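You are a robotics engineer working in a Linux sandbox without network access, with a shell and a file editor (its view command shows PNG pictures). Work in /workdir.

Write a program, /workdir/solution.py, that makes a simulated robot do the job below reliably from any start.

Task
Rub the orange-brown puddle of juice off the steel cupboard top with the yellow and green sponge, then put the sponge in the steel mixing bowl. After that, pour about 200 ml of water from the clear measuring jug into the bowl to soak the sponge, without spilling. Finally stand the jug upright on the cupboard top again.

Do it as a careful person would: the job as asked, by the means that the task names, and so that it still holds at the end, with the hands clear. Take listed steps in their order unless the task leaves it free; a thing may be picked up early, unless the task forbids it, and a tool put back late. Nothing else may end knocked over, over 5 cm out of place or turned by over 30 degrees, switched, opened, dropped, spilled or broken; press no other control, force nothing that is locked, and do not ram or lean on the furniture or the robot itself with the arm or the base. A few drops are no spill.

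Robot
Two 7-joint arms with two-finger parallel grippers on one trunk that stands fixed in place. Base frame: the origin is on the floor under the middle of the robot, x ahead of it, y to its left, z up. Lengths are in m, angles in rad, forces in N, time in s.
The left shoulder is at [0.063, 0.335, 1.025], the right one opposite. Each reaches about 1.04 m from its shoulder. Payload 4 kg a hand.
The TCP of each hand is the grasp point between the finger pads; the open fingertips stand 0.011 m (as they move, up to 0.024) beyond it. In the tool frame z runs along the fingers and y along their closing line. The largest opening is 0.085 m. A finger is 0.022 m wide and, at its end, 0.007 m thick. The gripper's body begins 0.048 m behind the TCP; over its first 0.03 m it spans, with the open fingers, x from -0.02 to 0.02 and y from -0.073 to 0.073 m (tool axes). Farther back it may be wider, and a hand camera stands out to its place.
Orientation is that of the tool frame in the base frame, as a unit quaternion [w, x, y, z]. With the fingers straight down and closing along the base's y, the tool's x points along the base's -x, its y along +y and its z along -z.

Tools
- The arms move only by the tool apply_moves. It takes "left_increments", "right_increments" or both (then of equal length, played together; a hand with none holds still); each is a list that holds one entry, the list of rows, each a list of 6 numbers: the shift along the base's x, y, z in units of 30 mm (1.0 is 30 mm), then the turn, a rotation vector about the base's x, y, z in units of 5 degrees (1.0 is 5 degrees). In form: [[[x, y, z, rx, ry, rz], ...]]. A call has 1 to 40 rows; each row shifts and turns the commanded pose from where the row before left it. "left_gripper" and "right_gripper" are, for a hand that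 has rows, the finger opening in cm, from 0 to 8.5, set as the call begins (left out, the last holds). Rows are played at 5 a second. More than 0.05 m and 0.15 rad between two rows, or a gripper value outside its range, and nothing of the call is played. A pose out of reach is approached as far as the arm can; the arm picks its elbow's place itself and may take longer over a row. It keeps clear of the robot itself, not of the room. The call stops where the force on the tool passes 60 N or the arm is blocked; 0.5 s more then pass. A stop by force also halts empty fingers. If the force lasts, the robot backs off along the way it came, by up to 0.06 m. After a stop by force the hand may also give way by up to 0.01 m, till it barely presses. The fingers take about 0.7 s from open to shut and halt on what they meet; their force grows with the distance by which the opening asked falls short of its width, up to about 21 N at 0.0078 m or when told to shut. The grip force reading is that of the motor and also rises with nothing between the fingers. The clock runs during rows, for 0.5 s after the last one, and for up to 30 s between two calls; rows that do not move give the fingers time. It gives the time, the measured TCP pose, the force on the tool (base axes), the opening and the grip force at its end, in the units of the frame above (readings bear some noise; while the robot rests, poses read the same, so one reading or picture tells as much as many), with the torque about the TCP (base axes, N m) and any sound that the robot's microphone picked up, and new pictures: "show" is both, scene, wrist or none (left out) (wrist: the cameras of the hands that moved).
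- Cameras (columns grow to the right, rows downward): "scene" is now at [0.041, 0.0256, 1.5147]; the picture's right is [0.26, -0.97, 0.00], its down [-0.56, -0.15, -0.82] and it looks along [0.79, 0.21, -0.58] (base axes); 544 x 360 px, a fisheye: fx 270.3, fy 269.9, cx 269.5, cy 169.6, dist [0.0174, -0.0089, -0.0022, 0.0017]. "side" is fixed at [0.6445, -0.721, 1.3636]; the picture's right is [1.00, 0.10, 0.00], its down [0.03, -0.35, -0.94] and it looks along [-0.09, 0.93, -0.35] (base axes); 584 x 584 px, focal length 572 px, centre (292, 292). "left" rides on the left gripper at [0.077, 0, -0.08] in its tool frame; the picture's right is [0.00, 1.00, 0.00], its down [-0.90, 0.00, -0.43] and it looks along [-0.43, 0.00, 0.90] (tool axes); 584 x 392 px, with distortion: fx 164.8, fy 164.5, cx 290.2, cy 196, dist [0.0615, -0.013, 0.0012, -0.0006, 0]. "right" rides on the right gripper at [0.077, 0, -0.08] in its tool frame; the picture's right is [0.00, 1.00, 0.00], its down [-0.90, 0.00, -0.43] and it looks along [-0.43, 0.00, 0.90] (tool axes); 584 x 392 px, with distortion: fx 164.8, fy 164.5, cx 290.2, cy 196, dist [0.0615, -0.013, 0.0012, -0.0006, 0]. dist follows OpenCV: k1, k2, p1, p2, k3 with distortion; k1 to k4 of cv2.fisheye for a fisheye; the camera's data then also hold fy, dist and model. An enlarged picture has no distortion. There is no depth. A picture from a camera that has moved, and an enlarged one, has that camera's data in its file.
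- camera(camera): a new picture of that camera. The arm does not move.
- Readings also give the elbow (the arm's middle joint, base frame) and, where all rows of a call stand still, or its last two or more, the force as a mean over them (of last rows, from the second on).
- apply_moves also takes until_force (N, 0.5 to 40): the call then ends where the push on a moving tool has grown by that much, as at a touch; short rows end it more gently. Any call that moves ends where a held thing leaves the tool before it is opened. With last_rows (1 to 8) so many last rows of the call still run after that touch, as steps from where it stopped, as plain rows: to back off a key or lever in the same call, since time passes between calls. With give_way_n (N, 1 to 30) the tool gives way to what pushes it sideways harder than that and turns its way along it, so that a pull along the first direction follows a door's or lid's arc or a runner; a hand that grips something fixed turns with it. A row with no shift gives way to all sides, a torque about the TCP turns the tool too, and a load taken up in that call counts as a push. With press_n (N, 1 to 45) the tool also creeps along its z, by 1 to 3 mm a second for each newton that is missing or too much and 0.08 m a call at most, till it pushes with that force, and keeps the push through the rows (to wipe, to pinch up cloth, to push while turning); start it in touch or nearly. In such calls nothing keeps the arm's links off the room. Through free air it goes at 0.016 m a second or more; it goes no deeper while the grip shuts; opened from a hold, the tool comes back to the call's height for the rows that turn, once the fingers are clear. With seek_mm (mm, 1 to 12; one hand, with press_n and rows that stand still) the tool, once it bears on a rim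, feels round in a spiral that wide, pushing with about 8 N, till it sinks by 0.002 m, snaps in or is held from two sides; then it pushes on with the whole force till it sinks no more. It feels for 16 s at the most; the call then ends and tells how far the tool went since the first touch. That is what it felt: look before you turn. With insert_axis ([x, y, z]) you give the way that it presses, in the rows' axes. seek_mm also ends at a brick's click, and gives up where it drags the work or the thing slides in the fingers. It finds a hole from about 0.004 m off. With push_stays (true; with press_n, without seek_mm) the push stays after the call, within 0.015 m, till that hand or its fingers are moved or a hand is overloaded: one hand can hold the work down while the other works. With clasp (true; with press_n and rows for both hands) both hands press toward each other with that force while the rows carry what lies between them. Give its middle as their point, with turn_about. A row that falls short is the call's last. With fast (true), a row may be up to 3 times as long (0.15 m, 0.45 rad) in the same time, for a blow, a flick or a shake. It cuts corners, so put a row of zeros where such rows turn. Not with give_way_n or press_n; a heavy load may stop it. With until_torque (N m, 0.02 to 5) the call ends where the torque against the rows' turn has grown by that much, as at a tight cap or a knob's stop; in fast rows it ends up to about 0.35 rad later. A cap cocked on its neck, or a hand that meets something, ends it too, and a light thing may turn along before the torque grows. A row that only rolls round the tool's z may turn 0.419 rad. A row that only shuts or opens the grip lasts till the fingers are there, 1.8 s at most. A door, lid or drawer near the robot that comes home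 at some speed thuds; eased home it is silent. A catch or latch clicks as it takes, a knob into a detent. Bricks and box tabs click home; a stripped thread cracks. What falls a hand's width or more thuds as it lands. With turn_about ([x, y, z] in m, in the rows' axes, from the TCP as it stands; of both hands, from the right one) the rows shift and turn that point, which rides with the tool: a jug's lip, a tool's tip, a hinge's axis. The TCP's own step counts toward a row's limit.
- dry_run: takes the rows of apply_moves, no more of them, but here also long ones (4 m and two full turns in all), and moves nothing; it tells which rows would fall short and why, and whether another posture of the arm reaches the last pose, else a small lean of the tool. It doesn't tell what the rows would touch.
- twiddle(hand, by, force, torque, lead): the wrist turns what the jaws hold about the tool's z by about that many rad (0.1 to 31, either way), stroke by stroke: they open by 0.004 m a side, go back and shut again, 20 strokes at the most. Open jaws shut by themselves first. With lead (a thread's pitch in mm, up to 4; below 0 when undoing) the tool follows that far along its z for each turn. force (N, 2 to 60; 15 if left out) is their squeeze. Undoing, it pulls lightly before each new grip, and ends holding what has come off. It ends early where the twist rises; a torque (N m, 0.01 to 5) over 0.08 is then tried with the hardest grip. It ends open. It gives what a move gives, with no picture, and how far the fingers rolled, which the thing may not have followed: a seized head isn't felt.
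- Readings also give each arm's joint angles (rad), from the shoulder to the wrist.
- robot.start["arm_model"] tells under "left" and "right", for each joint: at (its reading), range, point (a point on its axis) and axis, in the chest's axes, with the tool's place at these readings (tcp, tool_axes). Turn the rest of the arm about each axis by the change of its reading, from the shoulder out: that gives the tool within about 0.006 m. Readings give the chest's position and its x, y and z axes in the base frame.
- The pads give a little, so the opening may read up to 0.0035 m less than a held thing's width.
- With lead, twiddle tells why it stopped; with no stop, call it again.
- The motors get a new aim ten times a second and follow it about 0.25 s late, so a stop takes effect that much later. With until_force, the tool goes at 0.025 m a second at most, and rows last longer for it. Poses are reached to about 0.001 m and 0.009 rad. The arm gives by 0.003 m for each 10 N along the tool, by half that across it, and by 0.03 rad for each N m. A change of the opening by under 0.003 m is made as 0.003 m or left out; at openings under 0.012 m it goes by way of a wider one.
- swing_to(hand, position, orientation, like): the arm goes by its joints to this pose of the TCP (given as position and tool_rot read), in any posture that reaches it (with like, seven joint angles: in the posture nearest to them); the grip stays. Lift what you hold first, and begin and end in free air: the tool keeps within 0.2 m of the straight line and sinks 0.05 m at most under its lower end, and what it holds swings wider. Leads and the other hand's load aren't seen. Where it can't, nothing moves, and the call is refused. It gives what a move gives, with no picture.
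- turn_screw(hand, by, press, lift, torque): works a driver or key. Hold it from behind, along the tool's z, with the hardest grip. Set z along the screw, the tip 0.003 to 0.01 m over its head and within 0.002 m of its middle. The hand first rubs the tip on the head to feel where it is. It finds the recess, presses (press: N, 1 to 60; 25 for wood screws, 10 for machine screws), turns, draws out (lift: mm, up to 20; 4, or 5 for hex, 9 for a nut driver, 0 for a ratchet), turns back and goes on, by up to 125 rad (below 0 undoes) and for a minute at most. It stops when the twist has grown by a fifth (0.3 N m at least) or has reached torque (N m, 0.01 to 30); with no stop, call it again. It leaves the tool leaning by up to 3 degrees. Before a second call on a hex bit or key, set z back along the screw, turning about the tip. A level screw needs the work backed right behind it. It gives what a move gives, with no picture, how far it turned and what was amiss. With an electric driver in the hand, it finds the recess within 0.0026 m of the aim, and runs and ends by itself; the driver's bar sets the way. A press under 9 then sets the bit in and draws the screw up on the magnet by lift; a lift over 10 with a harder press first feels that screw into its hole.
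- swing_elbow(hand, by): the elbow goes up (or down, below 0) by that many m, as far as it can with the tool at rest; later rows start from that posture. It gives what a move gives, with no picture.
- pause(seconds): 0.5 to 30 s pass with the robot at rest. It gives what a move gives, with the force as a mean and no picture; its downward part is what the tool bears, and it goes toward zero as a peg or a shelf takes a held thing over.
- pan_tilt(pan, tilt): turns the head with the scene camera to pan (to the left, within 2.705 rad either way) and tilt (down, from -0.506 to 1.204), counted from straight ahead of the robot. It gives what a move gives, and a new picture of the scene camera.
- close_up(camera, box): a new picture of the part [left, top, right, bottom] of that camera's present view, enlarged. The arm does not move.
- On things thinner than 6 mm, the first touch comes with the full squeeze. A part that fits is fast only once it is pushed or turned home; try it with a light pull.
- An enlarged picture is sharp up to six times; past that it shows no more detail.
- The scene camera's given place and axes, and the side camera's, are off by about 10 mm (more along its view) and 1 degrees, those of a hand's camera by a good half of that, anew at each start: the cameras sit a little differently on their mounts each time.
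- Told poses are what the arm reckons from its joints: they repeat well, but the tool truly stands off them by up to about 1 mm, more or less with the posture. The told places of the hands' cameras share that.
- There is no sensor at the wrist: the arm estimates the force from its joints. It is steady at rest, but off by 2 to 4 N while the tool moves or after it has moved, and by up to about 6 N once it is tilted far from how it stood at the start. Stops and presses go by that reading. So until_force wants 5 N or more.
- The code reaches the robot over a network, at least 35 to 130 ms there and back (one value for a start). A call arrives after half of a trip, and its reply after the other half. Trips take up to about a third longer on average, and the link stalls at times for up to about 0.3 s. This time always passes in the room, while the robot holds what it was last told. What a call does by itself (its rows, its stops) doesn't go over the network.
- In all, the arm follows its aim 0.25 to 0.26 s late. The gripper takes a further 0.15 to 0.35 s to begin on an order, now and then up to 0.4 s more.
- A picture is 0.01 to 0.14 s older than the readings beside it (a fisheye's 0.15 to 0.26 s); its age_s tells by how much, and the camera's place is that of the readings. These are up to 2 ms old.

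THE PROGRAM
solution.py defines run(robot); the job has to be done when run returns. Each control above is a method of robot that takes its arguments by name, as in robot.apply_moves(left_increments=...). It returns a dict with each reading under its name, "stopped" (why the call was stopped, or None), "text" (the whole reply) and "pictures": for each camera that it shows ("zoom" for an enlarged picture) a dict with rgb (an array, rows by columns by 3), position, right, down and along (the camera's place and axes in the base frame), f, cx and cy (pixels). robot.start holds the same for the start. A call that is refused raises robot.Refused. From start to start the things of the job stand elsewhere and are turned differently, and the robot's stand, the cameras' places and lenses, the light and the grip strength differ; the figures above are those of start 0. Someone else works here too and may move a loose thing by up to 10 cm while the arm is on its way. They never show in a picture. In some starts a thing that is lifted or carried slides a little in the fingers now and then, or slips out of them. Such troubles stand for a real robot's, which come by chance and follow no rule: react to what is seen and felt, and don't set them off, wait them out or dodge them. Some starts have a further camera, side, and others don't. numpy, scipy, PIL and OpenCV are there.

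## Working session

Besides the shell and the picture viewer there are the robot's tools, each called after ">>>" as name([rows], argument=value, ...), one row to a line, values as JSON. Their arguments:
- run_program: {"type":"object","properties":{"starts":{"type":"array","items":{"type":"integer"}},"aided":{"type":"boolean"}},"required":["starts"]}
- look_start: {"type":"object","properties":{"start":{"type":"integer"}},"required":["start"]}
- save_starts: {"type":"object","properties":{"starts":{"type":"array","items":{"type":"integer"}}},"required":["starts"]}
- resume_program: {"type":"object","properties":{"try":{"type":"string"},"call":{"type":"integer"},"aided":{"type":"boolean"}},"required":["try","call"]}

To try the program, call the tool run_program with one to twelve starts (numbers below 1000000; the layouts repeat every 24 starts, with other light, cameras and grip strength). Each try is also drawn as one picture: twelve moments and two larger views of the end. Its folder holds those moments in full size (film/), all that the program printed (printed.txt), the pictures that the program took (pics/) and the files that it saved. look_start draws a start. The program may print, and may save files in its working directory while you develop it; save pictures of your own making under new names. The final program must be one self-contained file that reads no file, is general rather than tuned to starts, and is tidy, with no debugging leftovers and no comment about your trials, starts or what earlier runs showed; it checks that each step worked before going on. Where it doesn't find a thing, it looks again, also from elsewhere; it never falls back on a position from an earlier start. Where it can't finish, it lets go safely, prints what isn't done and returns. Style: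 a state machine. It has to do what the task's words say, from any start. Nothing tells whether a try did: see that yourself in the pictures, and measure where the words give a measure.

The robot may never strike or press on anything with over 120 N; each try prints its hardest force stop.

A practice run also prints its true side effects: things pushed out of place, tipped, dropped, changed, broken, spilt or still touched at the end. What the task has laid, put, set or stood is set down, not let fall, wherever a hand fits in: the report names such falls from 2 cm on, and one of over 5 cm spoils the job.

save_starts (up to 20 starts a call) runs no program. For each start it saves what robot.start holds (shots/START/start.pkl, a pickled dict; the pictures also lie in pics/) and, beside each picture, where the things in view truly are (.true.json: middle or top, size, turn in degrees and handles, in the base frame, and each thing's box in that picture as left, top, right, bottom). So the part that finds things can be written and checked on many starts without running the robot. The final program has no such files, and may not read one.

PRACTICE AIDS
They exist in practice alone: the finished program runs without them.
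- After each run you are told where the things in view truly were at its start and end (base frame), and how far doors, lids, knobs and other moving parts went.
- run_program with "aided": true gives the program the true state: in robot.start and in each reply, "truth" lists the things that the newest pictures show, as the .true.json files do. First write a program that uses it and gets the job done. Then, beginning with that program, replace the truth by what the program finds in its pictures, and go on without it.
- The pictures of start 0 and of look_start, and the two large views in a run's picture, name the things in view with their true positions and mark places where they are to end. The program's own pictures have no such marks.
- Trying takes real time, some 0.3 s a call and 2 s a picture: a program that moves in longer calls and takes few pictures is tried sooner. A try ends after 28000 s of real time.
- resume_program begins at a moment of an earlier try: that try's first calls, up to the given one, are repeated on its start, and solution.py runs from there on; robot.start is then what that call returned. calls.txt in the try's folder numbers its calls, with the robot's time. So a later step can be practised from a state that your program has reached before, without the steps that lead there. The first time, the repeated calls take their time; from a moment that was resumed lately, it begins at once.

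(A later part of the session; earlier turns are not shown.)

```bash
cd /workdir && cat src/f_states.py
```

```text
# ------------------------------------------------------------------ the state machine

STEPS = ("wipe the juice up", "put the sponge in the bowl", "pour the water", "stand the jug on the top")
WIPED, STOWED, POURED, STOOD = STEPS
HELD_WIDTH = {"sponge": (0.002, 0.05), "jug": (0.005, 0.018), "rim": (0.001, 0.012)}
FIRM_ON_SPONGE = 0.014              # a narrower grip has only a corner of it
STEADY = dict(step=0.018, spin=0.055)       # the pace with water in the hand
RUB_FORCE = 8.0
FIRST_POUR_ML, POUR_TOLERANCE_ML = 150.0, 12.0
MOST_VISITS, MOST_WIPES = 12, 4


class Job:
    """What is known and done so far. Each state is a method that returns the next state."""

    def __init__(self, robot):
        self.world = World()
        self.body = Body(robot, self.world)
        self.planner = Planner(self.body.arms, self.world)
        self.eyes = Eyes(self.body, self.planner)
        self.done, self.visits, self.giving_up = set(), collections.Counter(), False
        self.hand, self.opening = HANDS[0], OPEN        # the hand at work, and how wide it lets go
        self.held, self.hold = None, None
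        self.first_views = []       # what the hands' cameras saw at the start
        self.view = None            # the head's picture from the last survey
        self.puddle = None          # where the juice was at first
        self.juice = None           # what is still to be wiped
        self.sponge = None
        self.jug_home = None        # where the jug is to be stood
        self.shunned = []           # places where its water could not be read
        self.full = None            # what it held before the first pour
        self.volume = None          # what it holds now
        self.azimuth = None         # the way in which it pours
        self.last_tilt = None

    def enter(self, state):
        """Runs one state and returns the next, or None at the end."""
        NOTE('state', state.__name__, self)
        self.visits[state] += 1
        if self.visits[state] > MOST_VISITS:
            return None if self.giving_up else self.give_up
        try:
            return state()
        except Setback as setback:
            print(f"{state.__name__}: {setback}")
            return self.give_up if isinstance(setback, Missing) and not self.giving_up else self.recover

    # ---- what the states have in common

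    def joints(self):
        return self.body.joints(self.hand)

    def pose(self):
        return self.body.pose(self.hand)

    def move(self, *poses, **options):
        self.body.move(self.hand, poses, **options)

    def holds(self, thing):
        least, most = HELD_WIDTH[thing]
        return least < self.body.width(self.hand) < most

    def check_held(self):
        if not self.holds(self.held):
            raise Setback(f"the {self.held} is no longer in the hand")

    def approach(self, plan, opening, look_and_plan):
        """Brings the fingers around a thing, looking and planning anew until they are in line with it."""
        self.hand, self.opening = plan.hand, opening
        self.body.take_up(plan)
        self.body.grip(self.hand, opening)
        for _ in range(6):
            plan = look_and_plan()
            high, near, grasp = plan.poses[:3]
            if self.pose().is_near(near, 0.012, 8 * DEG):
                self.move(near, rest=1, within=0.003)
                self.move(grasp, step=0.005, until_force=12, within=0.004)
                return plan
            on_the_way = any(self.pose().is_near(pose, 0.04, 20 * DEG) for pose in (high, near))
            self.move(near if on_the_way else high, rest=1)
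        raise Setback("the hand does not come in line with the thing")

    def close_on(self, thing):
        self.body.grip(self.hand, SHUT)
        if not self.holds(thing):
            raise Setback(f"the fingers missed the {thing}")

    def set_down(self, pose):
        """Lowers the load till it touches, about at that pose of the tool, and lets go."""
        self.move(pose.shifted(UP * 0.025), **STEADY)
        self.check_held()
        for _ in range(2):
            if not self.body.feel_down(self.hand, pose.shifted(-UP * 0.006), 6) or self.pose().p[2] < pose.p[2] + 0.005:
                break
        self.body.grip(self.hand, self.opening)
        self.held = None

    def withdraw(self):
        """Takes the empty hand out from among the things."""
        here = self.pose()
        if here.p[2] < TOP_Z + 0.19:
            plan = best_plan(self.planner.withdraw(self.hand, self.joints(), self.opening))
            free, high = plan.poses if plan else (here.back(0.07), here.back(0.07).shifted(UP * 0.12))
            self.move(free, step=0.012)
            self.move(high)

    # ---- getting to know the place

    def begin(self):
        self.first_views = [self.eyes.calibrate_hand(hand, self.body.now["pictures"][hand]) for hand in HANDS]
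        return self.look_around

    def look_around(self):
        for hand in HANDS:
            self.body.park(hand)
            if self.body.camera_fix[hand] is None:
                self.eyes.calibrate_hand(hand, self.body.picture(hand))
        self.view, self.world.top = self.eyes.top()
        self.world.posts = find_posts(self.view, self.world.top)
        self.juice = self.eyes.search("juice", find_puddle, self.view)
        return self.measure_puddle

    def measure_puddle(self):
        """A hand's camera places the puddle exactly; the head's camera is set right by it."""
        top, rough = self.world.top, self.juice.mean(0)
        seen = [find_puddle(view, top) for view in self.first_views]
        seen = [patch for patch in seen if patch is not None and level_distance(patch.mean(0), rough) < 0.1]
        if not seen:
            plan = needed(self.planner.overlook(rough), "overlook the juice")
            self.body.take_up(plan)
            seen = [self.eyes.search("juice", find_puddle, self.body.look(plan.hand))]
        self.puddle = self.juice = max(seen, key=len)
        by_head = find_puddle(self.view, top)
        NOTE('puddle', [(p.mean(0), len(p)) for p in seen], by_head.mean(0), len(by_head))
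        if by_head is not None:
            self.eyes.calibrate_head(self.view, by_head.mean(0), self.puddle.mean(0))
        return self.survey

    def survey(self):
        """With both hands empty and out of the way, sees where everything stands."""
        world, view = self.world, self.eyes.head_view()
        world.top = find_top(view) or world.top
        world.posts, world.bare, self.view = find_posts(view, world.top), find_bare(view, world.top), view
        NOTE('top', world.top)
        world.jug = self.eyes.search("jug", self.eyes.find_jug, view)
        if POURED in self.done:
            self.done.add(STOOD)
            return self.finish
        world.bowl = self.eyes.search("bowl", find_bowl, view)
        if self.juice is None and STOWED not in self.done and sponge_in_bowl(view, world.top, world.bowl):
            self.done.add(STOWED)
        return self.fetch_jug if STOWED in self.done else self.fetch_sponge

    def go_on(self):
        """Picks the next state by what the hand holds."""
        if self.held == "jug":
            return self.rest_jug
        if self.held == "sponge":
            if self.giving_up or self.body.width(self.hand) < FIRM_ON_SPONGE:
                return self.lay_sponge
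            return self.stow_sponge if self.juice is None else self.wipe
        if self.giving_up:
            return self.finish
        return self.look_around if self.puddle is None else self.survey

    # ---- the sponge

    def fetch_sponge(self):
        def look_and_plan():
            self.sponge = find_sponge(self.body.look(self.hand), self.world.top)
            if self.sponge is None:
                raise Setback("the sponge is not before the hand")
            return needed(self.planner.fetch_sponge(self.hand, self.sponge, self.juice, self.joints()), "take the sponge")

        self.sponge = self.eyes.search("sponge", find_sponge, self.view)
        plans = [plan for hand in HANDS for plan in self.planner.fetch_sponge(hand, self.sponge, self.juice)]
        plan = self.approach(needed(plans, "reach the sponge"), OPEN, look_and_plan)
        self.close_on("sponge")
        self.held, self.hold = "sponge", plan.hold
        self.move(plan.poses[3], step=0.015, rest=2)
        self.check_held()
        return self.go_on

    def wipe(self):
        plan = best_plan(self.planner.wipe(self.hand, self.joints(), self.hold, self.sponge.size[0], self.juice))
        if plan is None:
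            return self.lay_sponge
        self.move(*plan.poses[:2], plan.strokes[0].shifted(UP * 0.005))
        self.check_held()
        self.body.rub(self.hand, plan.strokes, RUB_FORCE)
        self.move(plan.poses[-1], step=0.02, within=0.015)
        return self.check_top

    def check_top(self):
        self.check_held()
        middle = self.puddle.mean(0)
        self.move(*needed(self.planner.uncover(self.hand, self.joints(), self.hold, middle), "uncover the top").poses)
        view = self.body.enlarge(self.body.look_at(middle), middle + circle(0.12, 0, 12))
        left = [patch for patch in find_juice(view, self.world.top, 0.06) if level_distance(patch.mean(0), middle) < 0.1]
        NOTE('left', [len(patch) for patch in left], view.sees(view.project(self.puddle)).mean())
        if sum(map(len, left)) > 8:
            self.juice = np.vstack(left)
        elif view.sees(view.project(self.puddle)).mean() > 0.9:
            self.done.add(WIPED)
        if WIPED in self.done or self.visits[self.check_top] >= MOST_WIPES:
            self.juice = None
            self.world.bare = np.vstack([self.world.bare, self.puddle[::len(self.puddle) // 6]])
        self.check_held()
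        return self.go_on

    def stow_sponge(self):
        plan = best_plan(self.planner.stow(self.hand, self.joints(), self.hold))
        if plan is None or (plan.cost > RELAY_COST and not self.visits[self.lay_sponge]):
            return self.lay_sponge
        self.move(*plan.poses[:2], rest=1)
        self.check_held()
        thought, self.world.bowl = self.world.bowl, self.eyes.bowl_again([self.hand, "scene"])
        if level_distance(thought, self.world.bowl) > 0.025:
            return self.go_on
        plan = needed(self.planner.stow(self.hand, self.joints(), self.hold), "put the sponge in the bowl")
        self.move(plan.poses[1])
        self.set_down(plan.poses[2])
        self.move(plan.poses[4], step=0.025, rest=1)
        if sponge_in_bowl(self.body.look(self.hand), self.world.top, self.world.bowl):
            self.done.add(STOWED)
        return self.go_on

    def lay_sponge(self):
        """Lays the sponge on the top, to be taken anew by the hand that suits best."""
        plan = needed(self.planner.relay(self.hand, self.joints(), self.hold, self.sponge.size), "lay the sponge down")
        self.move(*plan.poses[:2])
        self.set_down(plan.poses[2])
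        self.move(plan.poses[4])
        return self.go_on

    # ---- the jug

    def see_jug(self):
        jug = self.eyes.jug_before(self.hand)
        if jug is None:
            raise Setback("the jug is not before the hand")
        self.world.jug = jug
        return jug

    def fetch_jug(self):
        def look_and_plan():
            return needed(self.planner.take_handle(self.hand, self.see_jug(), self.joints()), "take the jug's handle")

        plan = best_plan([plan for hand in HANDS for plan in self.planner.take_handle(hand, self.world.jug)])
        if plan is None or (plan.cost > AWKWARD and not self.visits[self.turn_jug]):
            return self.turn_jug
        plan = self.approach(plan, AT_HANDLE, look_and_plan)
        self.close_on("jug")
        self.held, self.hold, self.jug_home = "jug", plan.hold, self.world.jug
        self.move(self.pose().shifted(UP * HOVER), step=0.006)
        return self.rest_jug

    def turn_jug(self):
        """Draws the jug nearer by its rim and turns it, so that its handle can be taken."""
        def look_and_plan():
            return needed(self.planner.shift_jug(self.hand, self.see_jug(), goals, self.joints()), "take the jug's rim")

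        goals = self.planner.handy_poses(self.world.jug)
        plans = [plan for hand in HANDS for plan in self.planner.shift_jug(hand, self.world.jug, goals)]
        plan = self.approach(needed(plans, "reach the jug"), AT_RIM, look_and_plan)
        self.close_on("rim")
        self.move(*[pose.shifted(UP * 0.003) for pose in plan.poses[2:-2]], plan.poses[-3], step=0.007, spin=0.05)
        self.body.grip(self.hand, AT_RIM)
        self.world.jug = plan.goal
        self.move(*plan.poses[-2:], step=0.02)
        return self.go_on

    def rest_jug(self):
        """Holds the jug just over a free place, where the head can read it and it can be stood down."""
        self.check_held()
        plans = self.planner.rest_jug(self.hand, self.joints(), self.hold, self.jug_home, self.shunned)[:6]
        for plan in plans:
            plan.cost += min(least_cost(self.planner.pour(self.hand, plan.end, self.hold)), 10)
        plan = needed(plans, "bring the jug to a free place")
        self.jug_home = plan.goal
        self.move(*plan.poses[:2], plan.poses[2].shifted(UP * HOVER), rest=8, **STEADY)
        return self.stand_jug if self.giving_up else self.read_jug

    def read_jug(self):
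        """Sees how the jug sits in the hand and how much water has left it."""
        self.check_held()
        jug = self.eyes.jug_in_hand(self.hand, self.hold)
        if jug is None:
            self.shunned.append(self.jug_home.p)
            raise Setback("the jug's water is not to be seen here")
        self.hold, self.volume = Pose(self.hold.p, jug.pose.R.T @ self.pose().R), water_volume(jug.level)
        NOTE('gauge', self.volume, jug.water_fit, self.hold)
        if self.last_tilt is None:
            self.full = self.volume
        if self.full - self.volume < POUR_ML - POUR_TOLERANCE_ML:
            return self.carry_jug
        self.done.add(POURED)
        return self.stand_jug

    def carry_jug(self):
        plan = best_plan(self.planner.pour(self.hand, self.joints(), self.hold))
        if plan is None:
            return self.change_grip
        self.azimuth = plan.azimuth
        self.move(*plan.poses[:2], **STEADY)
        self.check_held()
        thought, self.world.bowl = self.world.bowl, self.eyes.bowl_again(["scene", self.hand])
        return self.carry_jug if level_distance(thought, self.world.bowl) > 0.025 else self.pour

    def pour(self):
        """Tilts the jug till it holds no more than is to stay in it, and rights it again.

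        The first pour stays well short. What it leaves tells how the tilt has to be corrected.
        """
        def tilt_to(end, **options):
            begin = (self.pose() * self.hold.inverse()).tilt
            self.move(*[self.planner.pouring(self.hold, self.azimuth, tilt)
                        for tilt in np.linspace(begin, end, int(abs(end - begin) / (3 * DEG)) + 2)], **options)

        late = 0.0 if self.last_tilt is None else max(self.last_tilt - brim_tilt(self.volume), -6 * DEG)
        wanted = POUR_ML if self.full - self.volume > 30 else FIRST_POUR_ML
        NOTE('pour', self.full, self.volume, late / DEG, (brim_tilt(self.full - wanted) + late) / DEG)
        try:
            tilt_to(brim_tilt(self.volume) + late - 5 * DEG, **STEADY)
            tilt_to(brim_tilt(self.full - wanted) + late, spin=0.015, rest=18)
        finally:
            self.last_tilt = (self.pose() * self.hold.inverse()).tilt
            NOTE('peak', self)
            tilt_to(0.0, **STEADY)
        return self.rest_jug

    def change_grip(self):
        """This grip can't pour into the bowl as it stands: stands the jug down, to be taken anew."""
        self.rest_jug()
        return self.stand_jug

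    def stand_jug(self):
        self.set_down(self.jug_home * self.hold)
        self.world.jug = self.jug_home
        self.withdraw()
        return self.go_on

    # ---- setbacks and the end

    def recover(self):
        """Keeps what is still held; else frees the hand. From now on other routes get their chance."""
        self.planner.whim += 0.3
        if not (self.held and self.holds(self.held)):
            self.held = None
            self.body.grip(self.hand, self.opening)
            self.withdraw()
        self.body.raise_elbow(self.hand)
        return self.go_on

    def give_up(self):
        self.giving_up = True
        self.visits.clear()
        return self.recover

    def finish(self):
        for hand in HANDS:
            self.body.park(hand)
        return None


def needed(plans, purpose):
    """The best of the plans; there has to be one."""
    if not plans:
        raise Setback(f"no way to {purpose}")
    return best_plan(plans)


def run(robot):
    job = Job(robot)
    state = job.begin
    while state is not None:
        state = job.enter(state)
    if POURED in job.done:
        print(f"Poured about {job.full - job.volume:.0f} ml.")
    for step in STEPS:
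        if step not in job.done:
            print("Not done:", step)
```

```bash
cd /workdir && cat src/d_driver.py src/e_eyes.py
```

```text
# ------------------------------------------------------------------ driving the robot

SWING_PIECE = np.array([1.2, 0.8, 1.5, 0.8, 2.5, 1.2, 7.0])     # the most that each joint turns in one swing
TUCKED = np.array([0.0, 0.05, 0.0, 1.2, 0.0, 1.89, 0.0])        # the hand high and near the shoulder
PARKED = {"left": 2.0, "right": -2.0}                           # the first joint's angle, out of the way


class Setback(Exception):
    """A step did not go as planned."""


class Missing(Setback):
    """A thing was not found from anywhere."""


class Body:
    """The robot's controls in metres and poses. Every move is checked for arrival."""

    def __init__(self, robot, world):
        self.robot, self.world, self.now = robot, world, robot.start
        self.arms = {hand: Arm(robot.start, hand) for hand in HANDS}
        self.camera_fix = {}

    def call(self, control, **arguments):
        try:
            reply = getattr(self.robot, control)(**arguments)
        except self.robot.Refused as refusal:
            raise Setback(f"{control} was refused ({refusal})") from refusal
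        if "left_position" in reply:
            self.now = reply
        return reply

    def pose(self, hand):
        w, x, y, z = self.now[hand + "_tool_rot"]
        return Pose(self.now[hand + "_position"], Rotation.from_quat([x, y, z, w]).as_matrix())

    def joints(self, hand):
        return np.array(self.now[hand + "_joint angles"], float)

    def width(self, hand):
        return self.now[hand + "_width"]

    def rows(self, hand, poses, step, spin):
        rows, here = [], self.pose(hand)
        for pose in poses:
            shift, rotation = pose.p - here.p, turn_of(pose.R @ here.R.T)
            count = max(1, int(np.ceil(max(np.linalg.norm(shift) / step, np.linalg.norm(rotation) / spin))))
            rows += [np.concatenate([shift / 0.03, rotation / (5 * DEG)]) / count] * count
            here = pose
        return [row.tolist() for row in rows]

    def play(self, hand, rows, opening=None, **options):
        """Plays rows; returns why they were stopped, or None."""
        if opening is not None:
            options[hand + "_gripper"] = round(opening * 100, 2)
        for i in range(0, len(rows), 40):
            stopped = self.call("apply_moves", **{hand + "_increments": [rows[i:i + 40]]}, **options)["stopped"]
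            if stopped:
                return stopped
        return None

    def is_at(self, hand, pose, within):
        return self.pose(hand).is_near(pose, within, 4 * DEG)

    def move(self, hand, poses, step=0.035, spin=0.12, opening=None, rest=0, within=0.008, **options):
        """Goes straight through the poses, by `step` m and `spin` rad a row at the most."""
        stopped = self.play(hand, self.rows(hand, poses, step, spin) + [[0.0] * 6] * rest, opening, **options)
        if stopped:
            raise Setback(f"the {hand} hand was stopped ({stopped})")
        if not self.is_at(hand, poses[-1], within):
            raise Setback(f"the {hand} hand fell short")

    def feel_down(self, hand, pose, force):
        """Goes slowly toward the pose; tells whether it touched something on the way."""
        return bool(self.play(hand, self.rows(hand, [pose], 0.003, 0.02), until_force=force))

    def rub(self, hand, poses, force):
        """Presses down with that force and keeps it while going level through the poses."""
        press = dict(press_n=force, insert_axis=[0, 0, -1])
        stopped = self.play(hand, [[0.0] * 6] * 6, **press)
        height = self.pose(hand).p[2]
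        level = [Pose(at_height(pose.p, height), pose.R) for pose in poses]
        stopped = stopped or self.play(hand, self.rows(hand, level, 0.013, 0.05), **press)
        if stopped:
            raise Setback(f"the rubbing was stopped ({stopped})")

    def grip(self, hand, opening):
        if abs(self.width(hand) - opening) > 0.003:
            self.play(hand, [[0.0] * 6] * 7, opening)

    def raise_elbow(self, hand):
        if self.arms[hand].swivel(self.joints(hand)[None])[0] > 0.6:
            self.call("swing_elbow", hand=hand, by=0.1)

    def swing(self, hand, q):
        """Goes by the joints to the posture q, in pieces that keep the tool near its arc."""
        arm, begin = self.arms[hand], self.joints(hand)
        if np.abs(q - begin).max() < 0.4 and self.is_at(hand, arm.tool_at(q), 0.015):
            return
        count = int(np.ceil((np.abs(q - begin) / SWING_PIECE).max()))
        for like in np.linspace(begin, q, count + 1)[1:]:
            pose = arm.tool_at(like)
            x, y, z, w = Rotation.from_matrix(pose.R).as_quat().tolist()
            stopped = self.call("swing_to", hand=hand, position=pose.p.tolist(), orientation=[w, x, y, z],
                                like=like.tolist())["stopped"]
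            if stopped or not self.is_at(hand, pose, 0.02):
                raise Setback(f"the {hand} arm's swing did not arrive ({stopped})")

    def tucked(self, hand, first, last):
        """The tucked posture with these readings of the first and the last joint."""
        return np.concatenate([[first], (TUCKED * self.arms[hand].sign)[1:6], [last]])

    def travel(self, hand, q):
        """Swings the empty hand to the posture q: straight if that is short and clear, else tucked."""
        arm, here = self.arms[hand], self.joints(hand)
        first, last = self.tucked(hand, here[0], here[6]), self.tucked(hand, q[0], q[6])
        routes = [[last, q]] if np.abs(first - here).max() < 0.5 else [[first, last, q]]
        if abs(q[0] - here[0]) < 0.9:
            routes.insert(0, [q])
        for route in routes:
            way = np.vstack([np.linspace(a, b, 30) for a, b in zip([here] + route, route)])
            gaps = self.world.clearance(*arm.spheres(way, hand_spheres(self.width(hand))))
            if gaps.min() > min(0.04, gaps[0], gaps[-1]) - 0.01:
                for posture in route:
                    self.swing(hand, posture)
                return
        raise Setback(f"no clear way for the {hand} arm")

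    def park(self, hand):
        q = self.tucked(hand, PARKED[hand] * self.arms[hand].sign[0], self.joints(hand)[6])
        if np.linalg.norm(self.arms[hand].tool_at(q).p - self.pose(hand).p) > 0.03:
            self.travel(hand, q)

    def take_up(self, plan):
        """Brings a hand to the beginning of its plan, with the other arm out of the way."""
        self.park(other(plan.hand))
        self.travel(plan.hand, plan.q)

    def view_of(self, picture, camera):
        view = View(picture, camera, self.camera_fix.get(camera))
        for hand, arm in self.arms.items():
            spheres = hand_spheres(self.width(hand))
            if hand == camera:
                spheres = spheres[(spheres[:, 2] > -0.09) & (spheres[:, 0] < 0.05)]
                view.hide(self.pose(hand).apply(spheres[:, :3]), spheres[:, 3] + 0.002)
            else:
                centres, radii = arm.spheres(self.joints(hand)[None], spheres, 10)
                view.hide(centres[0], radii + 0.008)
        return view

    def picture(self, camera):
        return self.call("camera", camera=camera)["pictures"][camera]

    def look(self, camera):
        return self.view_of(self.picture(camera), camera)

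    def look_at(self, point):
        """Turns the head to a point and takes its picture."""
        line = point - HEAD
        return self.turn_head(bearing(line), np.arctan2(-line[2], np.hypot(line[0], line[1])))

    def turn_head(self, pan, tilt):
        reply = self.call("pan_tilt", pan=float(np.clip(pan, -2.7, 2.7)), tilt=float(np.clip(tilt, -0.5, 1.2)))
        return self.view_of(reply["pictures"]["scene"], "scene")

    def enlarge(self, view, points):
        """A close-up of the part of the camera's present view that holds the points."""
        pixels = view.project(points)
        middle = (pixels.min(0) + pixels.max(0)) / 2
        half = np.maximum(np.ptp(pixels, axis=0) / 2, 20)
        box = np.clip([middle - half, middle + half], 0, [view.width, view.height]).astype(int)
        if np.diff(box, axis=0).min() < 20:
            raise Setback("the thing is out of the camera's view")
        reply = self.call("close_up", camera=view.camera, box=box.ravel().tolist())
        return self.view_of(reply["pictures"]["zoom"], view.camera)


# ------------------------------------------------------------------ looking, and looking again

JUG_BOX = np.vstack([circle(0.115, 0, 12), circle(0.115, JUG_H, 12)])
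CLEAR_FIT = 0.4


class Eyes:
    """Takes the pictures in which things are found. Where one fails, it looks from elsewhere."""

    def __init__(self, body, planner):
        self.body, self.world, self.planner = body, body.world, planner

    def calibrate_hand(self, hand, picture):
        """Sets a hand's camera right by a picture of its open fingers; returns that view."""
        self.body.camera_fix[hand] = hand_camera_fix(View(picture, hand), self.body.pose(hand))
        return self.body.view_of(picture, hand)

    def calibrate_head(self, view, seen, true):
        """Turns the head camera's axes so that what it saw at `seen` comes to lie at `true`."""
        told, wanted = unit(view.pose.inverse().apply([seen, true]))
        self.body.camera_fix["scene"] = view.told.inverse() * view.pose * Pose([0, 0, 0], turn(np.cross(told, wanted)))

    def top(self):
        """A view of the head that shows the top, and the top's pose."""
        for pan in (self.body.now["head pan, tilt"][0], 0.0, 0.7, -0.7, 1.4, -1.4):
            view = self.body.turn_head(pan, 0.7)
            top = find_top(view)
            if top is not None:
                return view, top
        raise Missing("the cupboard top is not to be seen")

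    def head_view(self, along=0.0):
        for hand in HANDS:
            self.body.park(hand)
        return self.body.look_at(self.world.top.apply([TOP_DEPTH / 2, along, 0]))

    def other_views(self):
        for along in (-0.35, 0.35):
            yield self.head_view(along)
        for along in (0.0, -0.3, 0.3):
            plan = best_plan(self.planner.overlook(self.world.top.apply([TOP_DEPTH / 2, along, 0])))
            if plan:
                self.body.take_up(plan)
                yield self.body.look(plan.hand)

    def search(self, name, find, view):
        """What `find` finds in this view or, with both hands empty, in any other."""
        for view in itertools.chain([view], self.other_views()):
            found = find(view, self.world.top)
            if found is not None:
                return found
        raise Missing(f"the {name} is not to be seen")

    def find_jug(self, view, top):
        """The standing jug, anywhere in a camera's present view."""
        for place in jug_candidates(view, top):
            jug = fit_jug(self.body.enlarge(view, place + JUG_BOX), standing(place, 0), 0.012, 0.008, 1 * DEG, True)
            NOTE('jug', view.camera, jug)
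            if jug.fit > CLEAR_FIT:
                return standing(jug.pose.p, jug.pose.yaw)
        return None

    def jug_near(self, view, guess, shift, rise, tilt):
        """The jug close to where it is thought to be, or None."""
        jug = fit_jug(self.body.enlarge(view, guess.apply(JUG_BOX)), guess, shift, rise, tilt)
        NOTE('jug', view.camera, jug, guess)
        return jug if jug.fit > CLEAR_FIT else None

    def jug_before(self, hand):
        """The standing jug as the hand's camera sees it."""
        view = self.body.look(hand)
        jug = self.jug_near(view, self.world.jug, 0.01, 0.002, 0.5 * DEG)
        return standing(jug.pose.p, jug.pose.yaw) if jug else self.find_jug(view, self.world.top)

    def jug_in_hand(self, hand, hold):
        """The held jug as the head sees it, or None."""
        guess = self.body.pose(hand) * hold.inverse()
        view = self.body.look_at(guess.p + UP * JUG_H / 2)
        for shift, tilt in ((0.01, 5 * DEG), (0.02, 15 * DEG)):
            jug = self.jug_near(view, guess, shift, 1.5 * shift, tilt)
            if jug and jug.water_fit > CLEAR_FIT:
                return jug
        return None

    def bowl_again(self, cameras):
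        """The bowl's place, from the first of these cameras that sees it."""
        for camera in cameras:
            view = self.body.look_at(self.world.bowl) if camera == "scene" else self.body.look(camera)
            bowl = find_bowl(view, self.world.top, self.world.bowl)
            if bowl is not None:
                return bowl
        raise Setback("the bowl is not to be seen")
```

```bash
cd /workdir && cat src/c_planning.py
```

```text
# ------------------------------------------------------------------ the arms' shape and motion

JOINT_COMFORT = np.array([1.0, 0.5, 1.5, 0.6, 1.0, 0.3, 1.0])      # liked distance from the joints' ends


@functools.lru_cache(maxsize=64)
def hand_spheres(opening):
    """Spheres (x, y, z, radius) that cover a hand and its wrist, in the tool frame."""
    half, tip = opening / 2, 0.024 - 0.013 * (opening / 0.085) ** 2
    spheres = [(0, 0, -0.085, 0.038), (0, 0, -0.120, 0.045), (0, 0, -0.160, 0.047),
               (0, 0, -0.210, 0.047), (0, 0, -0.260, 0.047), (0, 0, -0.310, 0.055),
               (0.088, 0, -0.092, 0.024), (-0.046, 0, -0.084, 0.021), (-0.046, 0, -0.106, 0.021)]
    for side in (-1, 1):
        spheres += [(0.062, side * 0.025, -0.160, 0.026),
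                    (0, side * (0.040 + 0.3 * half), tip - 0.072, 0.014),
                    (0, side * (0.052 + 0.2 * half), -0.073, 0.013),
                    (0, side * (0.004 + 0.7 * half), -0.040, 0.017)]
        for x in (-0.006, 0.006):
            spheres += [(x, side * (half + 0.004), tip - 0.005, 0.005),
                        (x, side * (half + 0.005), tip - 0.018, 0.006),
                        (x, side * (half + 0.007), tip - 0.032, 0.007),
                        (x, side * (half + 0.024), tip - 0.051, 0.008)]
    return np.array(spheres, float)


class Arm:
    """One arm's kinematics. The methods work on many postures (rows of Q) at once."""

    def __init__(self, start, name):
        self.name, model = name, start["arm_model"][name]
        chest = Pose(start["chest position"], np.array(start["chest axes"], float).T)
        self.low, self.high = np.array(model["range"], float).T
        self._take(chest.apply(model["point"]), unit(model["axis"]) @ chest.R.T,
                   chest * Pose(model["tcp"], np.array(model["tool_axes"], float).T))
        p, R, points, axes = self.forward(-np.array([model["at"]], float))
        self._take(points[0], axes[0], Pose(p[0], R[0]))          # now counted from all joints at 0
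        self.shoulder = at_height(self.points[0], self.points[1, 2])
        self.upper, self.fore, self.hand = np.diff([*self.points[[1, 3, 5], 2], self.tool.p[2]])
        self.sign = np.sign(self.axes[:, 1] + self.axes[:, 2])

    def _take(self, points, axes, tool):
        self.points, self.axes, self.tool = points, axes, Pose(tool.p, turn(turn_of(tool.R)))
        self._cross = np.cross(np.eye(3), axes[:, None, :])
        self._cross2 = self._cross @ self._cross

    def forward(self, Q):
        """Tool places and axes, and the joints' places and axes."""
        R, t = np.broadcast_to(np.eye(3), (len(Q), 3, 3)), np.zeros((len(Q), 3))
        points, axes = [], []
        for i, angle in enumerate(Q.T[:, :, None, None]):
            points.append(R @ self.points[i] + t)
            axes.append(R @ self.axes[i])
            R = R @ (np.eye(3) + np.sin(angle) * self._cross[i] + (1 - np.cos(angle)) * self._cross2[i])
            t = points[-1] - R @ self.points[i]
        return R @ self.tool.p + t, R @ self.tool.R, np.stack(points, 1), np.stack(axes, 1)

    def tool_at(self, q):
        p, R, _, _ = self.forward(np.array([q], float))
        return Pose(p[0], R[0])

    def follow(self, Q, p, R, rounds=3):
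        """The postures nearest to Q that put the tool at p, R, and what is left of the error."""
        for i in range(rounds + 1):
            now_p, now_R, points, axes = self.forward(Q)
            error = np.hstack([p - now_p, 0.3 * turn_of(R @ now_R.transpose(0, 2, 1))])
            if i < rounds:
                Jt = np.concatenate([np.cross(axes, now_p[:, None] - points), 0.3 * axes], 2)
                step = (Jt @ np.linalg.solve(Jt.transpose(0, 2, 1) @ Jt + 2e-4 * np.eye(6), error[..., None]))[..., 0]
                step *= np.minimum(1, 0.4 / np.maximum(np.abs(step).max(1, keepdims=True), 1e-9))
                Q = np.clip(Q + step, self.low, self.high)
        return Q, np.linalg.norm(error, axis=1)

    def elbow_up(self, p, R, flip):
        """Postures for tool poses with the elbow on top; flip picks the wrist's other solution."""
        wrist = p - self.hand * R[:, :, 2] - self.shoulder
        a, b = self.upper, self.fore
        d = np.clip(np.linalg.norm(wrist, axis=1), 0.15, a + b - 0.002)
        q4 = np.pi - np.arccos((a * a + b * b - d * d) / (2 * a * b))
        q2 = np.arccos(unit(wrist)[:, 2]) - np.arccos((a * a + d * d - b * b) / (2 * a * d))
        forearm = Rotation.from_euler("ZY", np.column_stack([bearing(wrist), q2 + q4])).as_matrix()
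        M = forearm.transpose(0, 2, 1) @ R @ self.tool.R.T
        q5 = wrap(np.arctan2(M[:, 1, 2], M[:, 0, 2]) + np.pi * flip)
        q6 = np.arccos(np.clip(M[:, 2, 2], -1, 1)) * (1 - 2 * flip)
        q7 = wrap(np.arctan2(M[:, 2, 1], -M[:, 2, 0]) + np.pi * flip)
        Q = np.column_stack([bearing(wrist), q2, 0 * q2, q4, q5, q6, q7]) * self.sign
        return np.clip(Q, self.low, self.high)

    def swivel(self, Q):
        """How far the elbow is swung out sideways: 0 on top, 1 level with the arm."""
        return np.abs(self.forward(Q)[3][:, 3, 2])

    def spheres(self, Q, carried, count=4):
        """Centres and radii of spheres that cover the links and `carried` (tool frame)."""
        p, R, points, _ = self.forward(Q)
        share = np.linspace(0, 1, count, endpoint=False)[None, :, None]
        links = [points[:, [i]] * (1 - share) + points[:, [i + 2]] * share for i in (1, 3)]
        centres = np.concatenate([carried[:, :3] @ R.transpose(0, 2, 1) + p[:, None], *links], 1)
        return centres, np.concatenate([carried[:, 3], np.full(2 * count, 0.055)])


def distance_to_line(r, z, line):
    """Distance of points (r, z) from a polyline."""
    best = np.inf
    for (r0, z0), (dr, dz) in zip(line[:-1], np.diff(line, axis=0)):
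        share = np.clip(((r - r0) * dr + (z - z0) * dz) / (dr * dr + dz * dz), 0, 1)
        best = np.minimum(best, np.hypot(r - r0 - share * dr, z - z0 - share * dz))
    return best


def distance_to_post(points, place, radius, top):
    side = np.hypot(points[..., 0] - place[0], points[..., 1] - place[1]) - radius
    above = points[..., 2] - top
    return np.hypot(np.maximum(side, 0), np.maximum(above, 0)) + np.minimum(np.maximum(side, above), 0)


class World:
    """What is known to stand where."""

    def __init__(self):
        self.top = None         # pose: the middle of the top's front edge, x toward the wall
        self.bowl = None        # place
        self.jug = None         # pose
        self.posts = []         # other tall things: place, radius, top
        self.bare = []          # places where a thing can be put down

    def clearance(self, centres, radii, ignore=()):
        """For each set of spheres, its least distance from everything not ignored."""
        gaps = [distance_to_post(centres, (0, 0), 0.07, 1.6)]
        gaps += [distance_to_post(centres, *post) for post in self.posts]
        if "top" not in ignore:
            gaps.append(centres[..., 2] - TOP_Z + 0.01)
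        if self.top is not None:
            local = (centres - self.top.p) @ self.top.R
            gaps += [TOP_DEPTH + 0.02 - local[..., 0], TOP_LENGTH / 2 + 0.05 + local[..., 1]]     # the corner's walls
        if self.bowl is not None and "bowl" not in ignore:
            r = np.linalg.norm(centres[..., :2] - self.bowl[:2], axis=-1)
            wall = BOWL_WALL[3:] if "bowl floor" in ignore else BOWL_WALL
            gaps.append(distance_to_line(r, centres[..., 2] - TOP_Z, wall))
        if self.jug is not None and "jug" not in ignore:
            for x, radius in ((0, JUG_RIM_R), (-0.085, 0.018), (0.06, 0.015)):
                gaps.append(distance_to_post(centres, self.jug.apply([x, 0, 0]), radius, TOP_Z + JUG_H))
        return (np.minimum.reduce(gaps) - radii).min(-1)


class Leg:
    """A straight piece of a route: where it ends and what the hand is like on it."""

    def __init__(self, pose, opening, load=None, ignore=(), steps=3):
        self.pose, self.opening, self.load, self.ignore, self.steps = pose, opening, load, ignore, steps

    def spheres(self):
        hand = hand_spheres(self.opening)
        return hand if self.load is None else np.vstack([hand, self.load])


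class Plan:
    """A route that an arm can follow from the posture q to the posture end, and how awkward it is."""

    def __init__(self, hand, q, end, legs, cost, **facts):
        self.hand, self.q, self.end, self.cost = hand, q, end, cost
        self.poses = [leg.pose for leg in legs]
        self.__dict__.update(facts)


def rate_routes(arm, world, options, q=None):
    """Plans for those options that the arm can follow, the best first.

    An option is (legs, cost, facts); all have legs of like kinds. With q, the routes begin
    at that posture, else at their first leg's pose in whichever posture suits them.
    """
    if not options:
        return []
    places = np.array([[leg.pose.p for leg in legs] for legs, _, _ in options])
    axes = np.array([[leg.pose.R for leg in legs] for legs, _, _ in options])
    wrists = np.linalg.norm(places - arm.hand * axes[..., 2] - arm.shoulder, axis=-1)
    which = np.flatnonzero(wrists.max(1) < arm.upper + arm.fore - 0.004)
    if not len(which):
        return []
    if q is None:
        flip, which = np.repeat([0, 1], len(which)), np.tile(which, 2)
        p, R = places[which, 0], axes[which, 0]
        Q, _ = arm.follow(arm.elbow_up(p, R, flip), p, R, 6)
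    else:
        Q = np.tile(q, (len(which), 1))
        p, R, _, _ = arm.forward(Q)
    first, cost = Q, np.zeros((4, len(which)))       # the worst for joints, elbow, clearance and speed
    for i, kind in enumerate(options[0][0]):
        loads = np.array([options[k][0][i].spheres() for k in which])
        shift = places[which, i] - p
        spin = turn_of(axes[which, i] @ R.transpose(0, 2, 1))
        good = np.ones(len(which), bool)
        for share in np.linspace(0, 1, kind.steps + 1)[1:]:
            now_p, now_R, before = p + share * shift, turn(share * spin) @ R, Q
            Q, error = arm.follow(Q, now_p, now_R)
            centres, radii = arm.spheres(Q, loads[0])
            centres[:, :loads.shape[1]] = loads[..., :3] @ now_R.transpose(0, 2, 1) + now_p[:, None]
            gap = world.clearance(centres, radii, kind.ignore)
            slack = np.minimum(Q - arm.low, arm.high - Q)
            hurry = np.abs(Q - before).max(1) / (0.1 + (np.linalg.norm(spin, axis=1)
                                                        + 4 * np.linalg.norm(shift, axis=1)) / kind.steps)
            good &= (error < 0.003) & (gap > 0.004) & (slack.min(1) > 0.02)
            cost = np.maximum(cost, [(np.maximum(1 - slack / JOINT_COMFORT, 0) ** 2).sum(1) * 3, 2 * arm.swivel(Q) ** 2,
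                                     np.maximum(1 - gap / 0.035, 0) ** 2 * 3, np.maximum(hurry - 1.2, 0)])
        p, R = places[which, i][good], axes[which, i][good]
        which, Q, first, cost = which[good], Q[good], first[good], cost[:, good]
        if not len(which):
            return []
    plans = [Plan(arm.name, begin, end, options[k][0], c + options[k][1], **options[k][2])
             for k, begin, end, c in zip(which, first, Q, cost.sum(0))]
    return sorted(plans, key=lambda plan: plan.cost)
```

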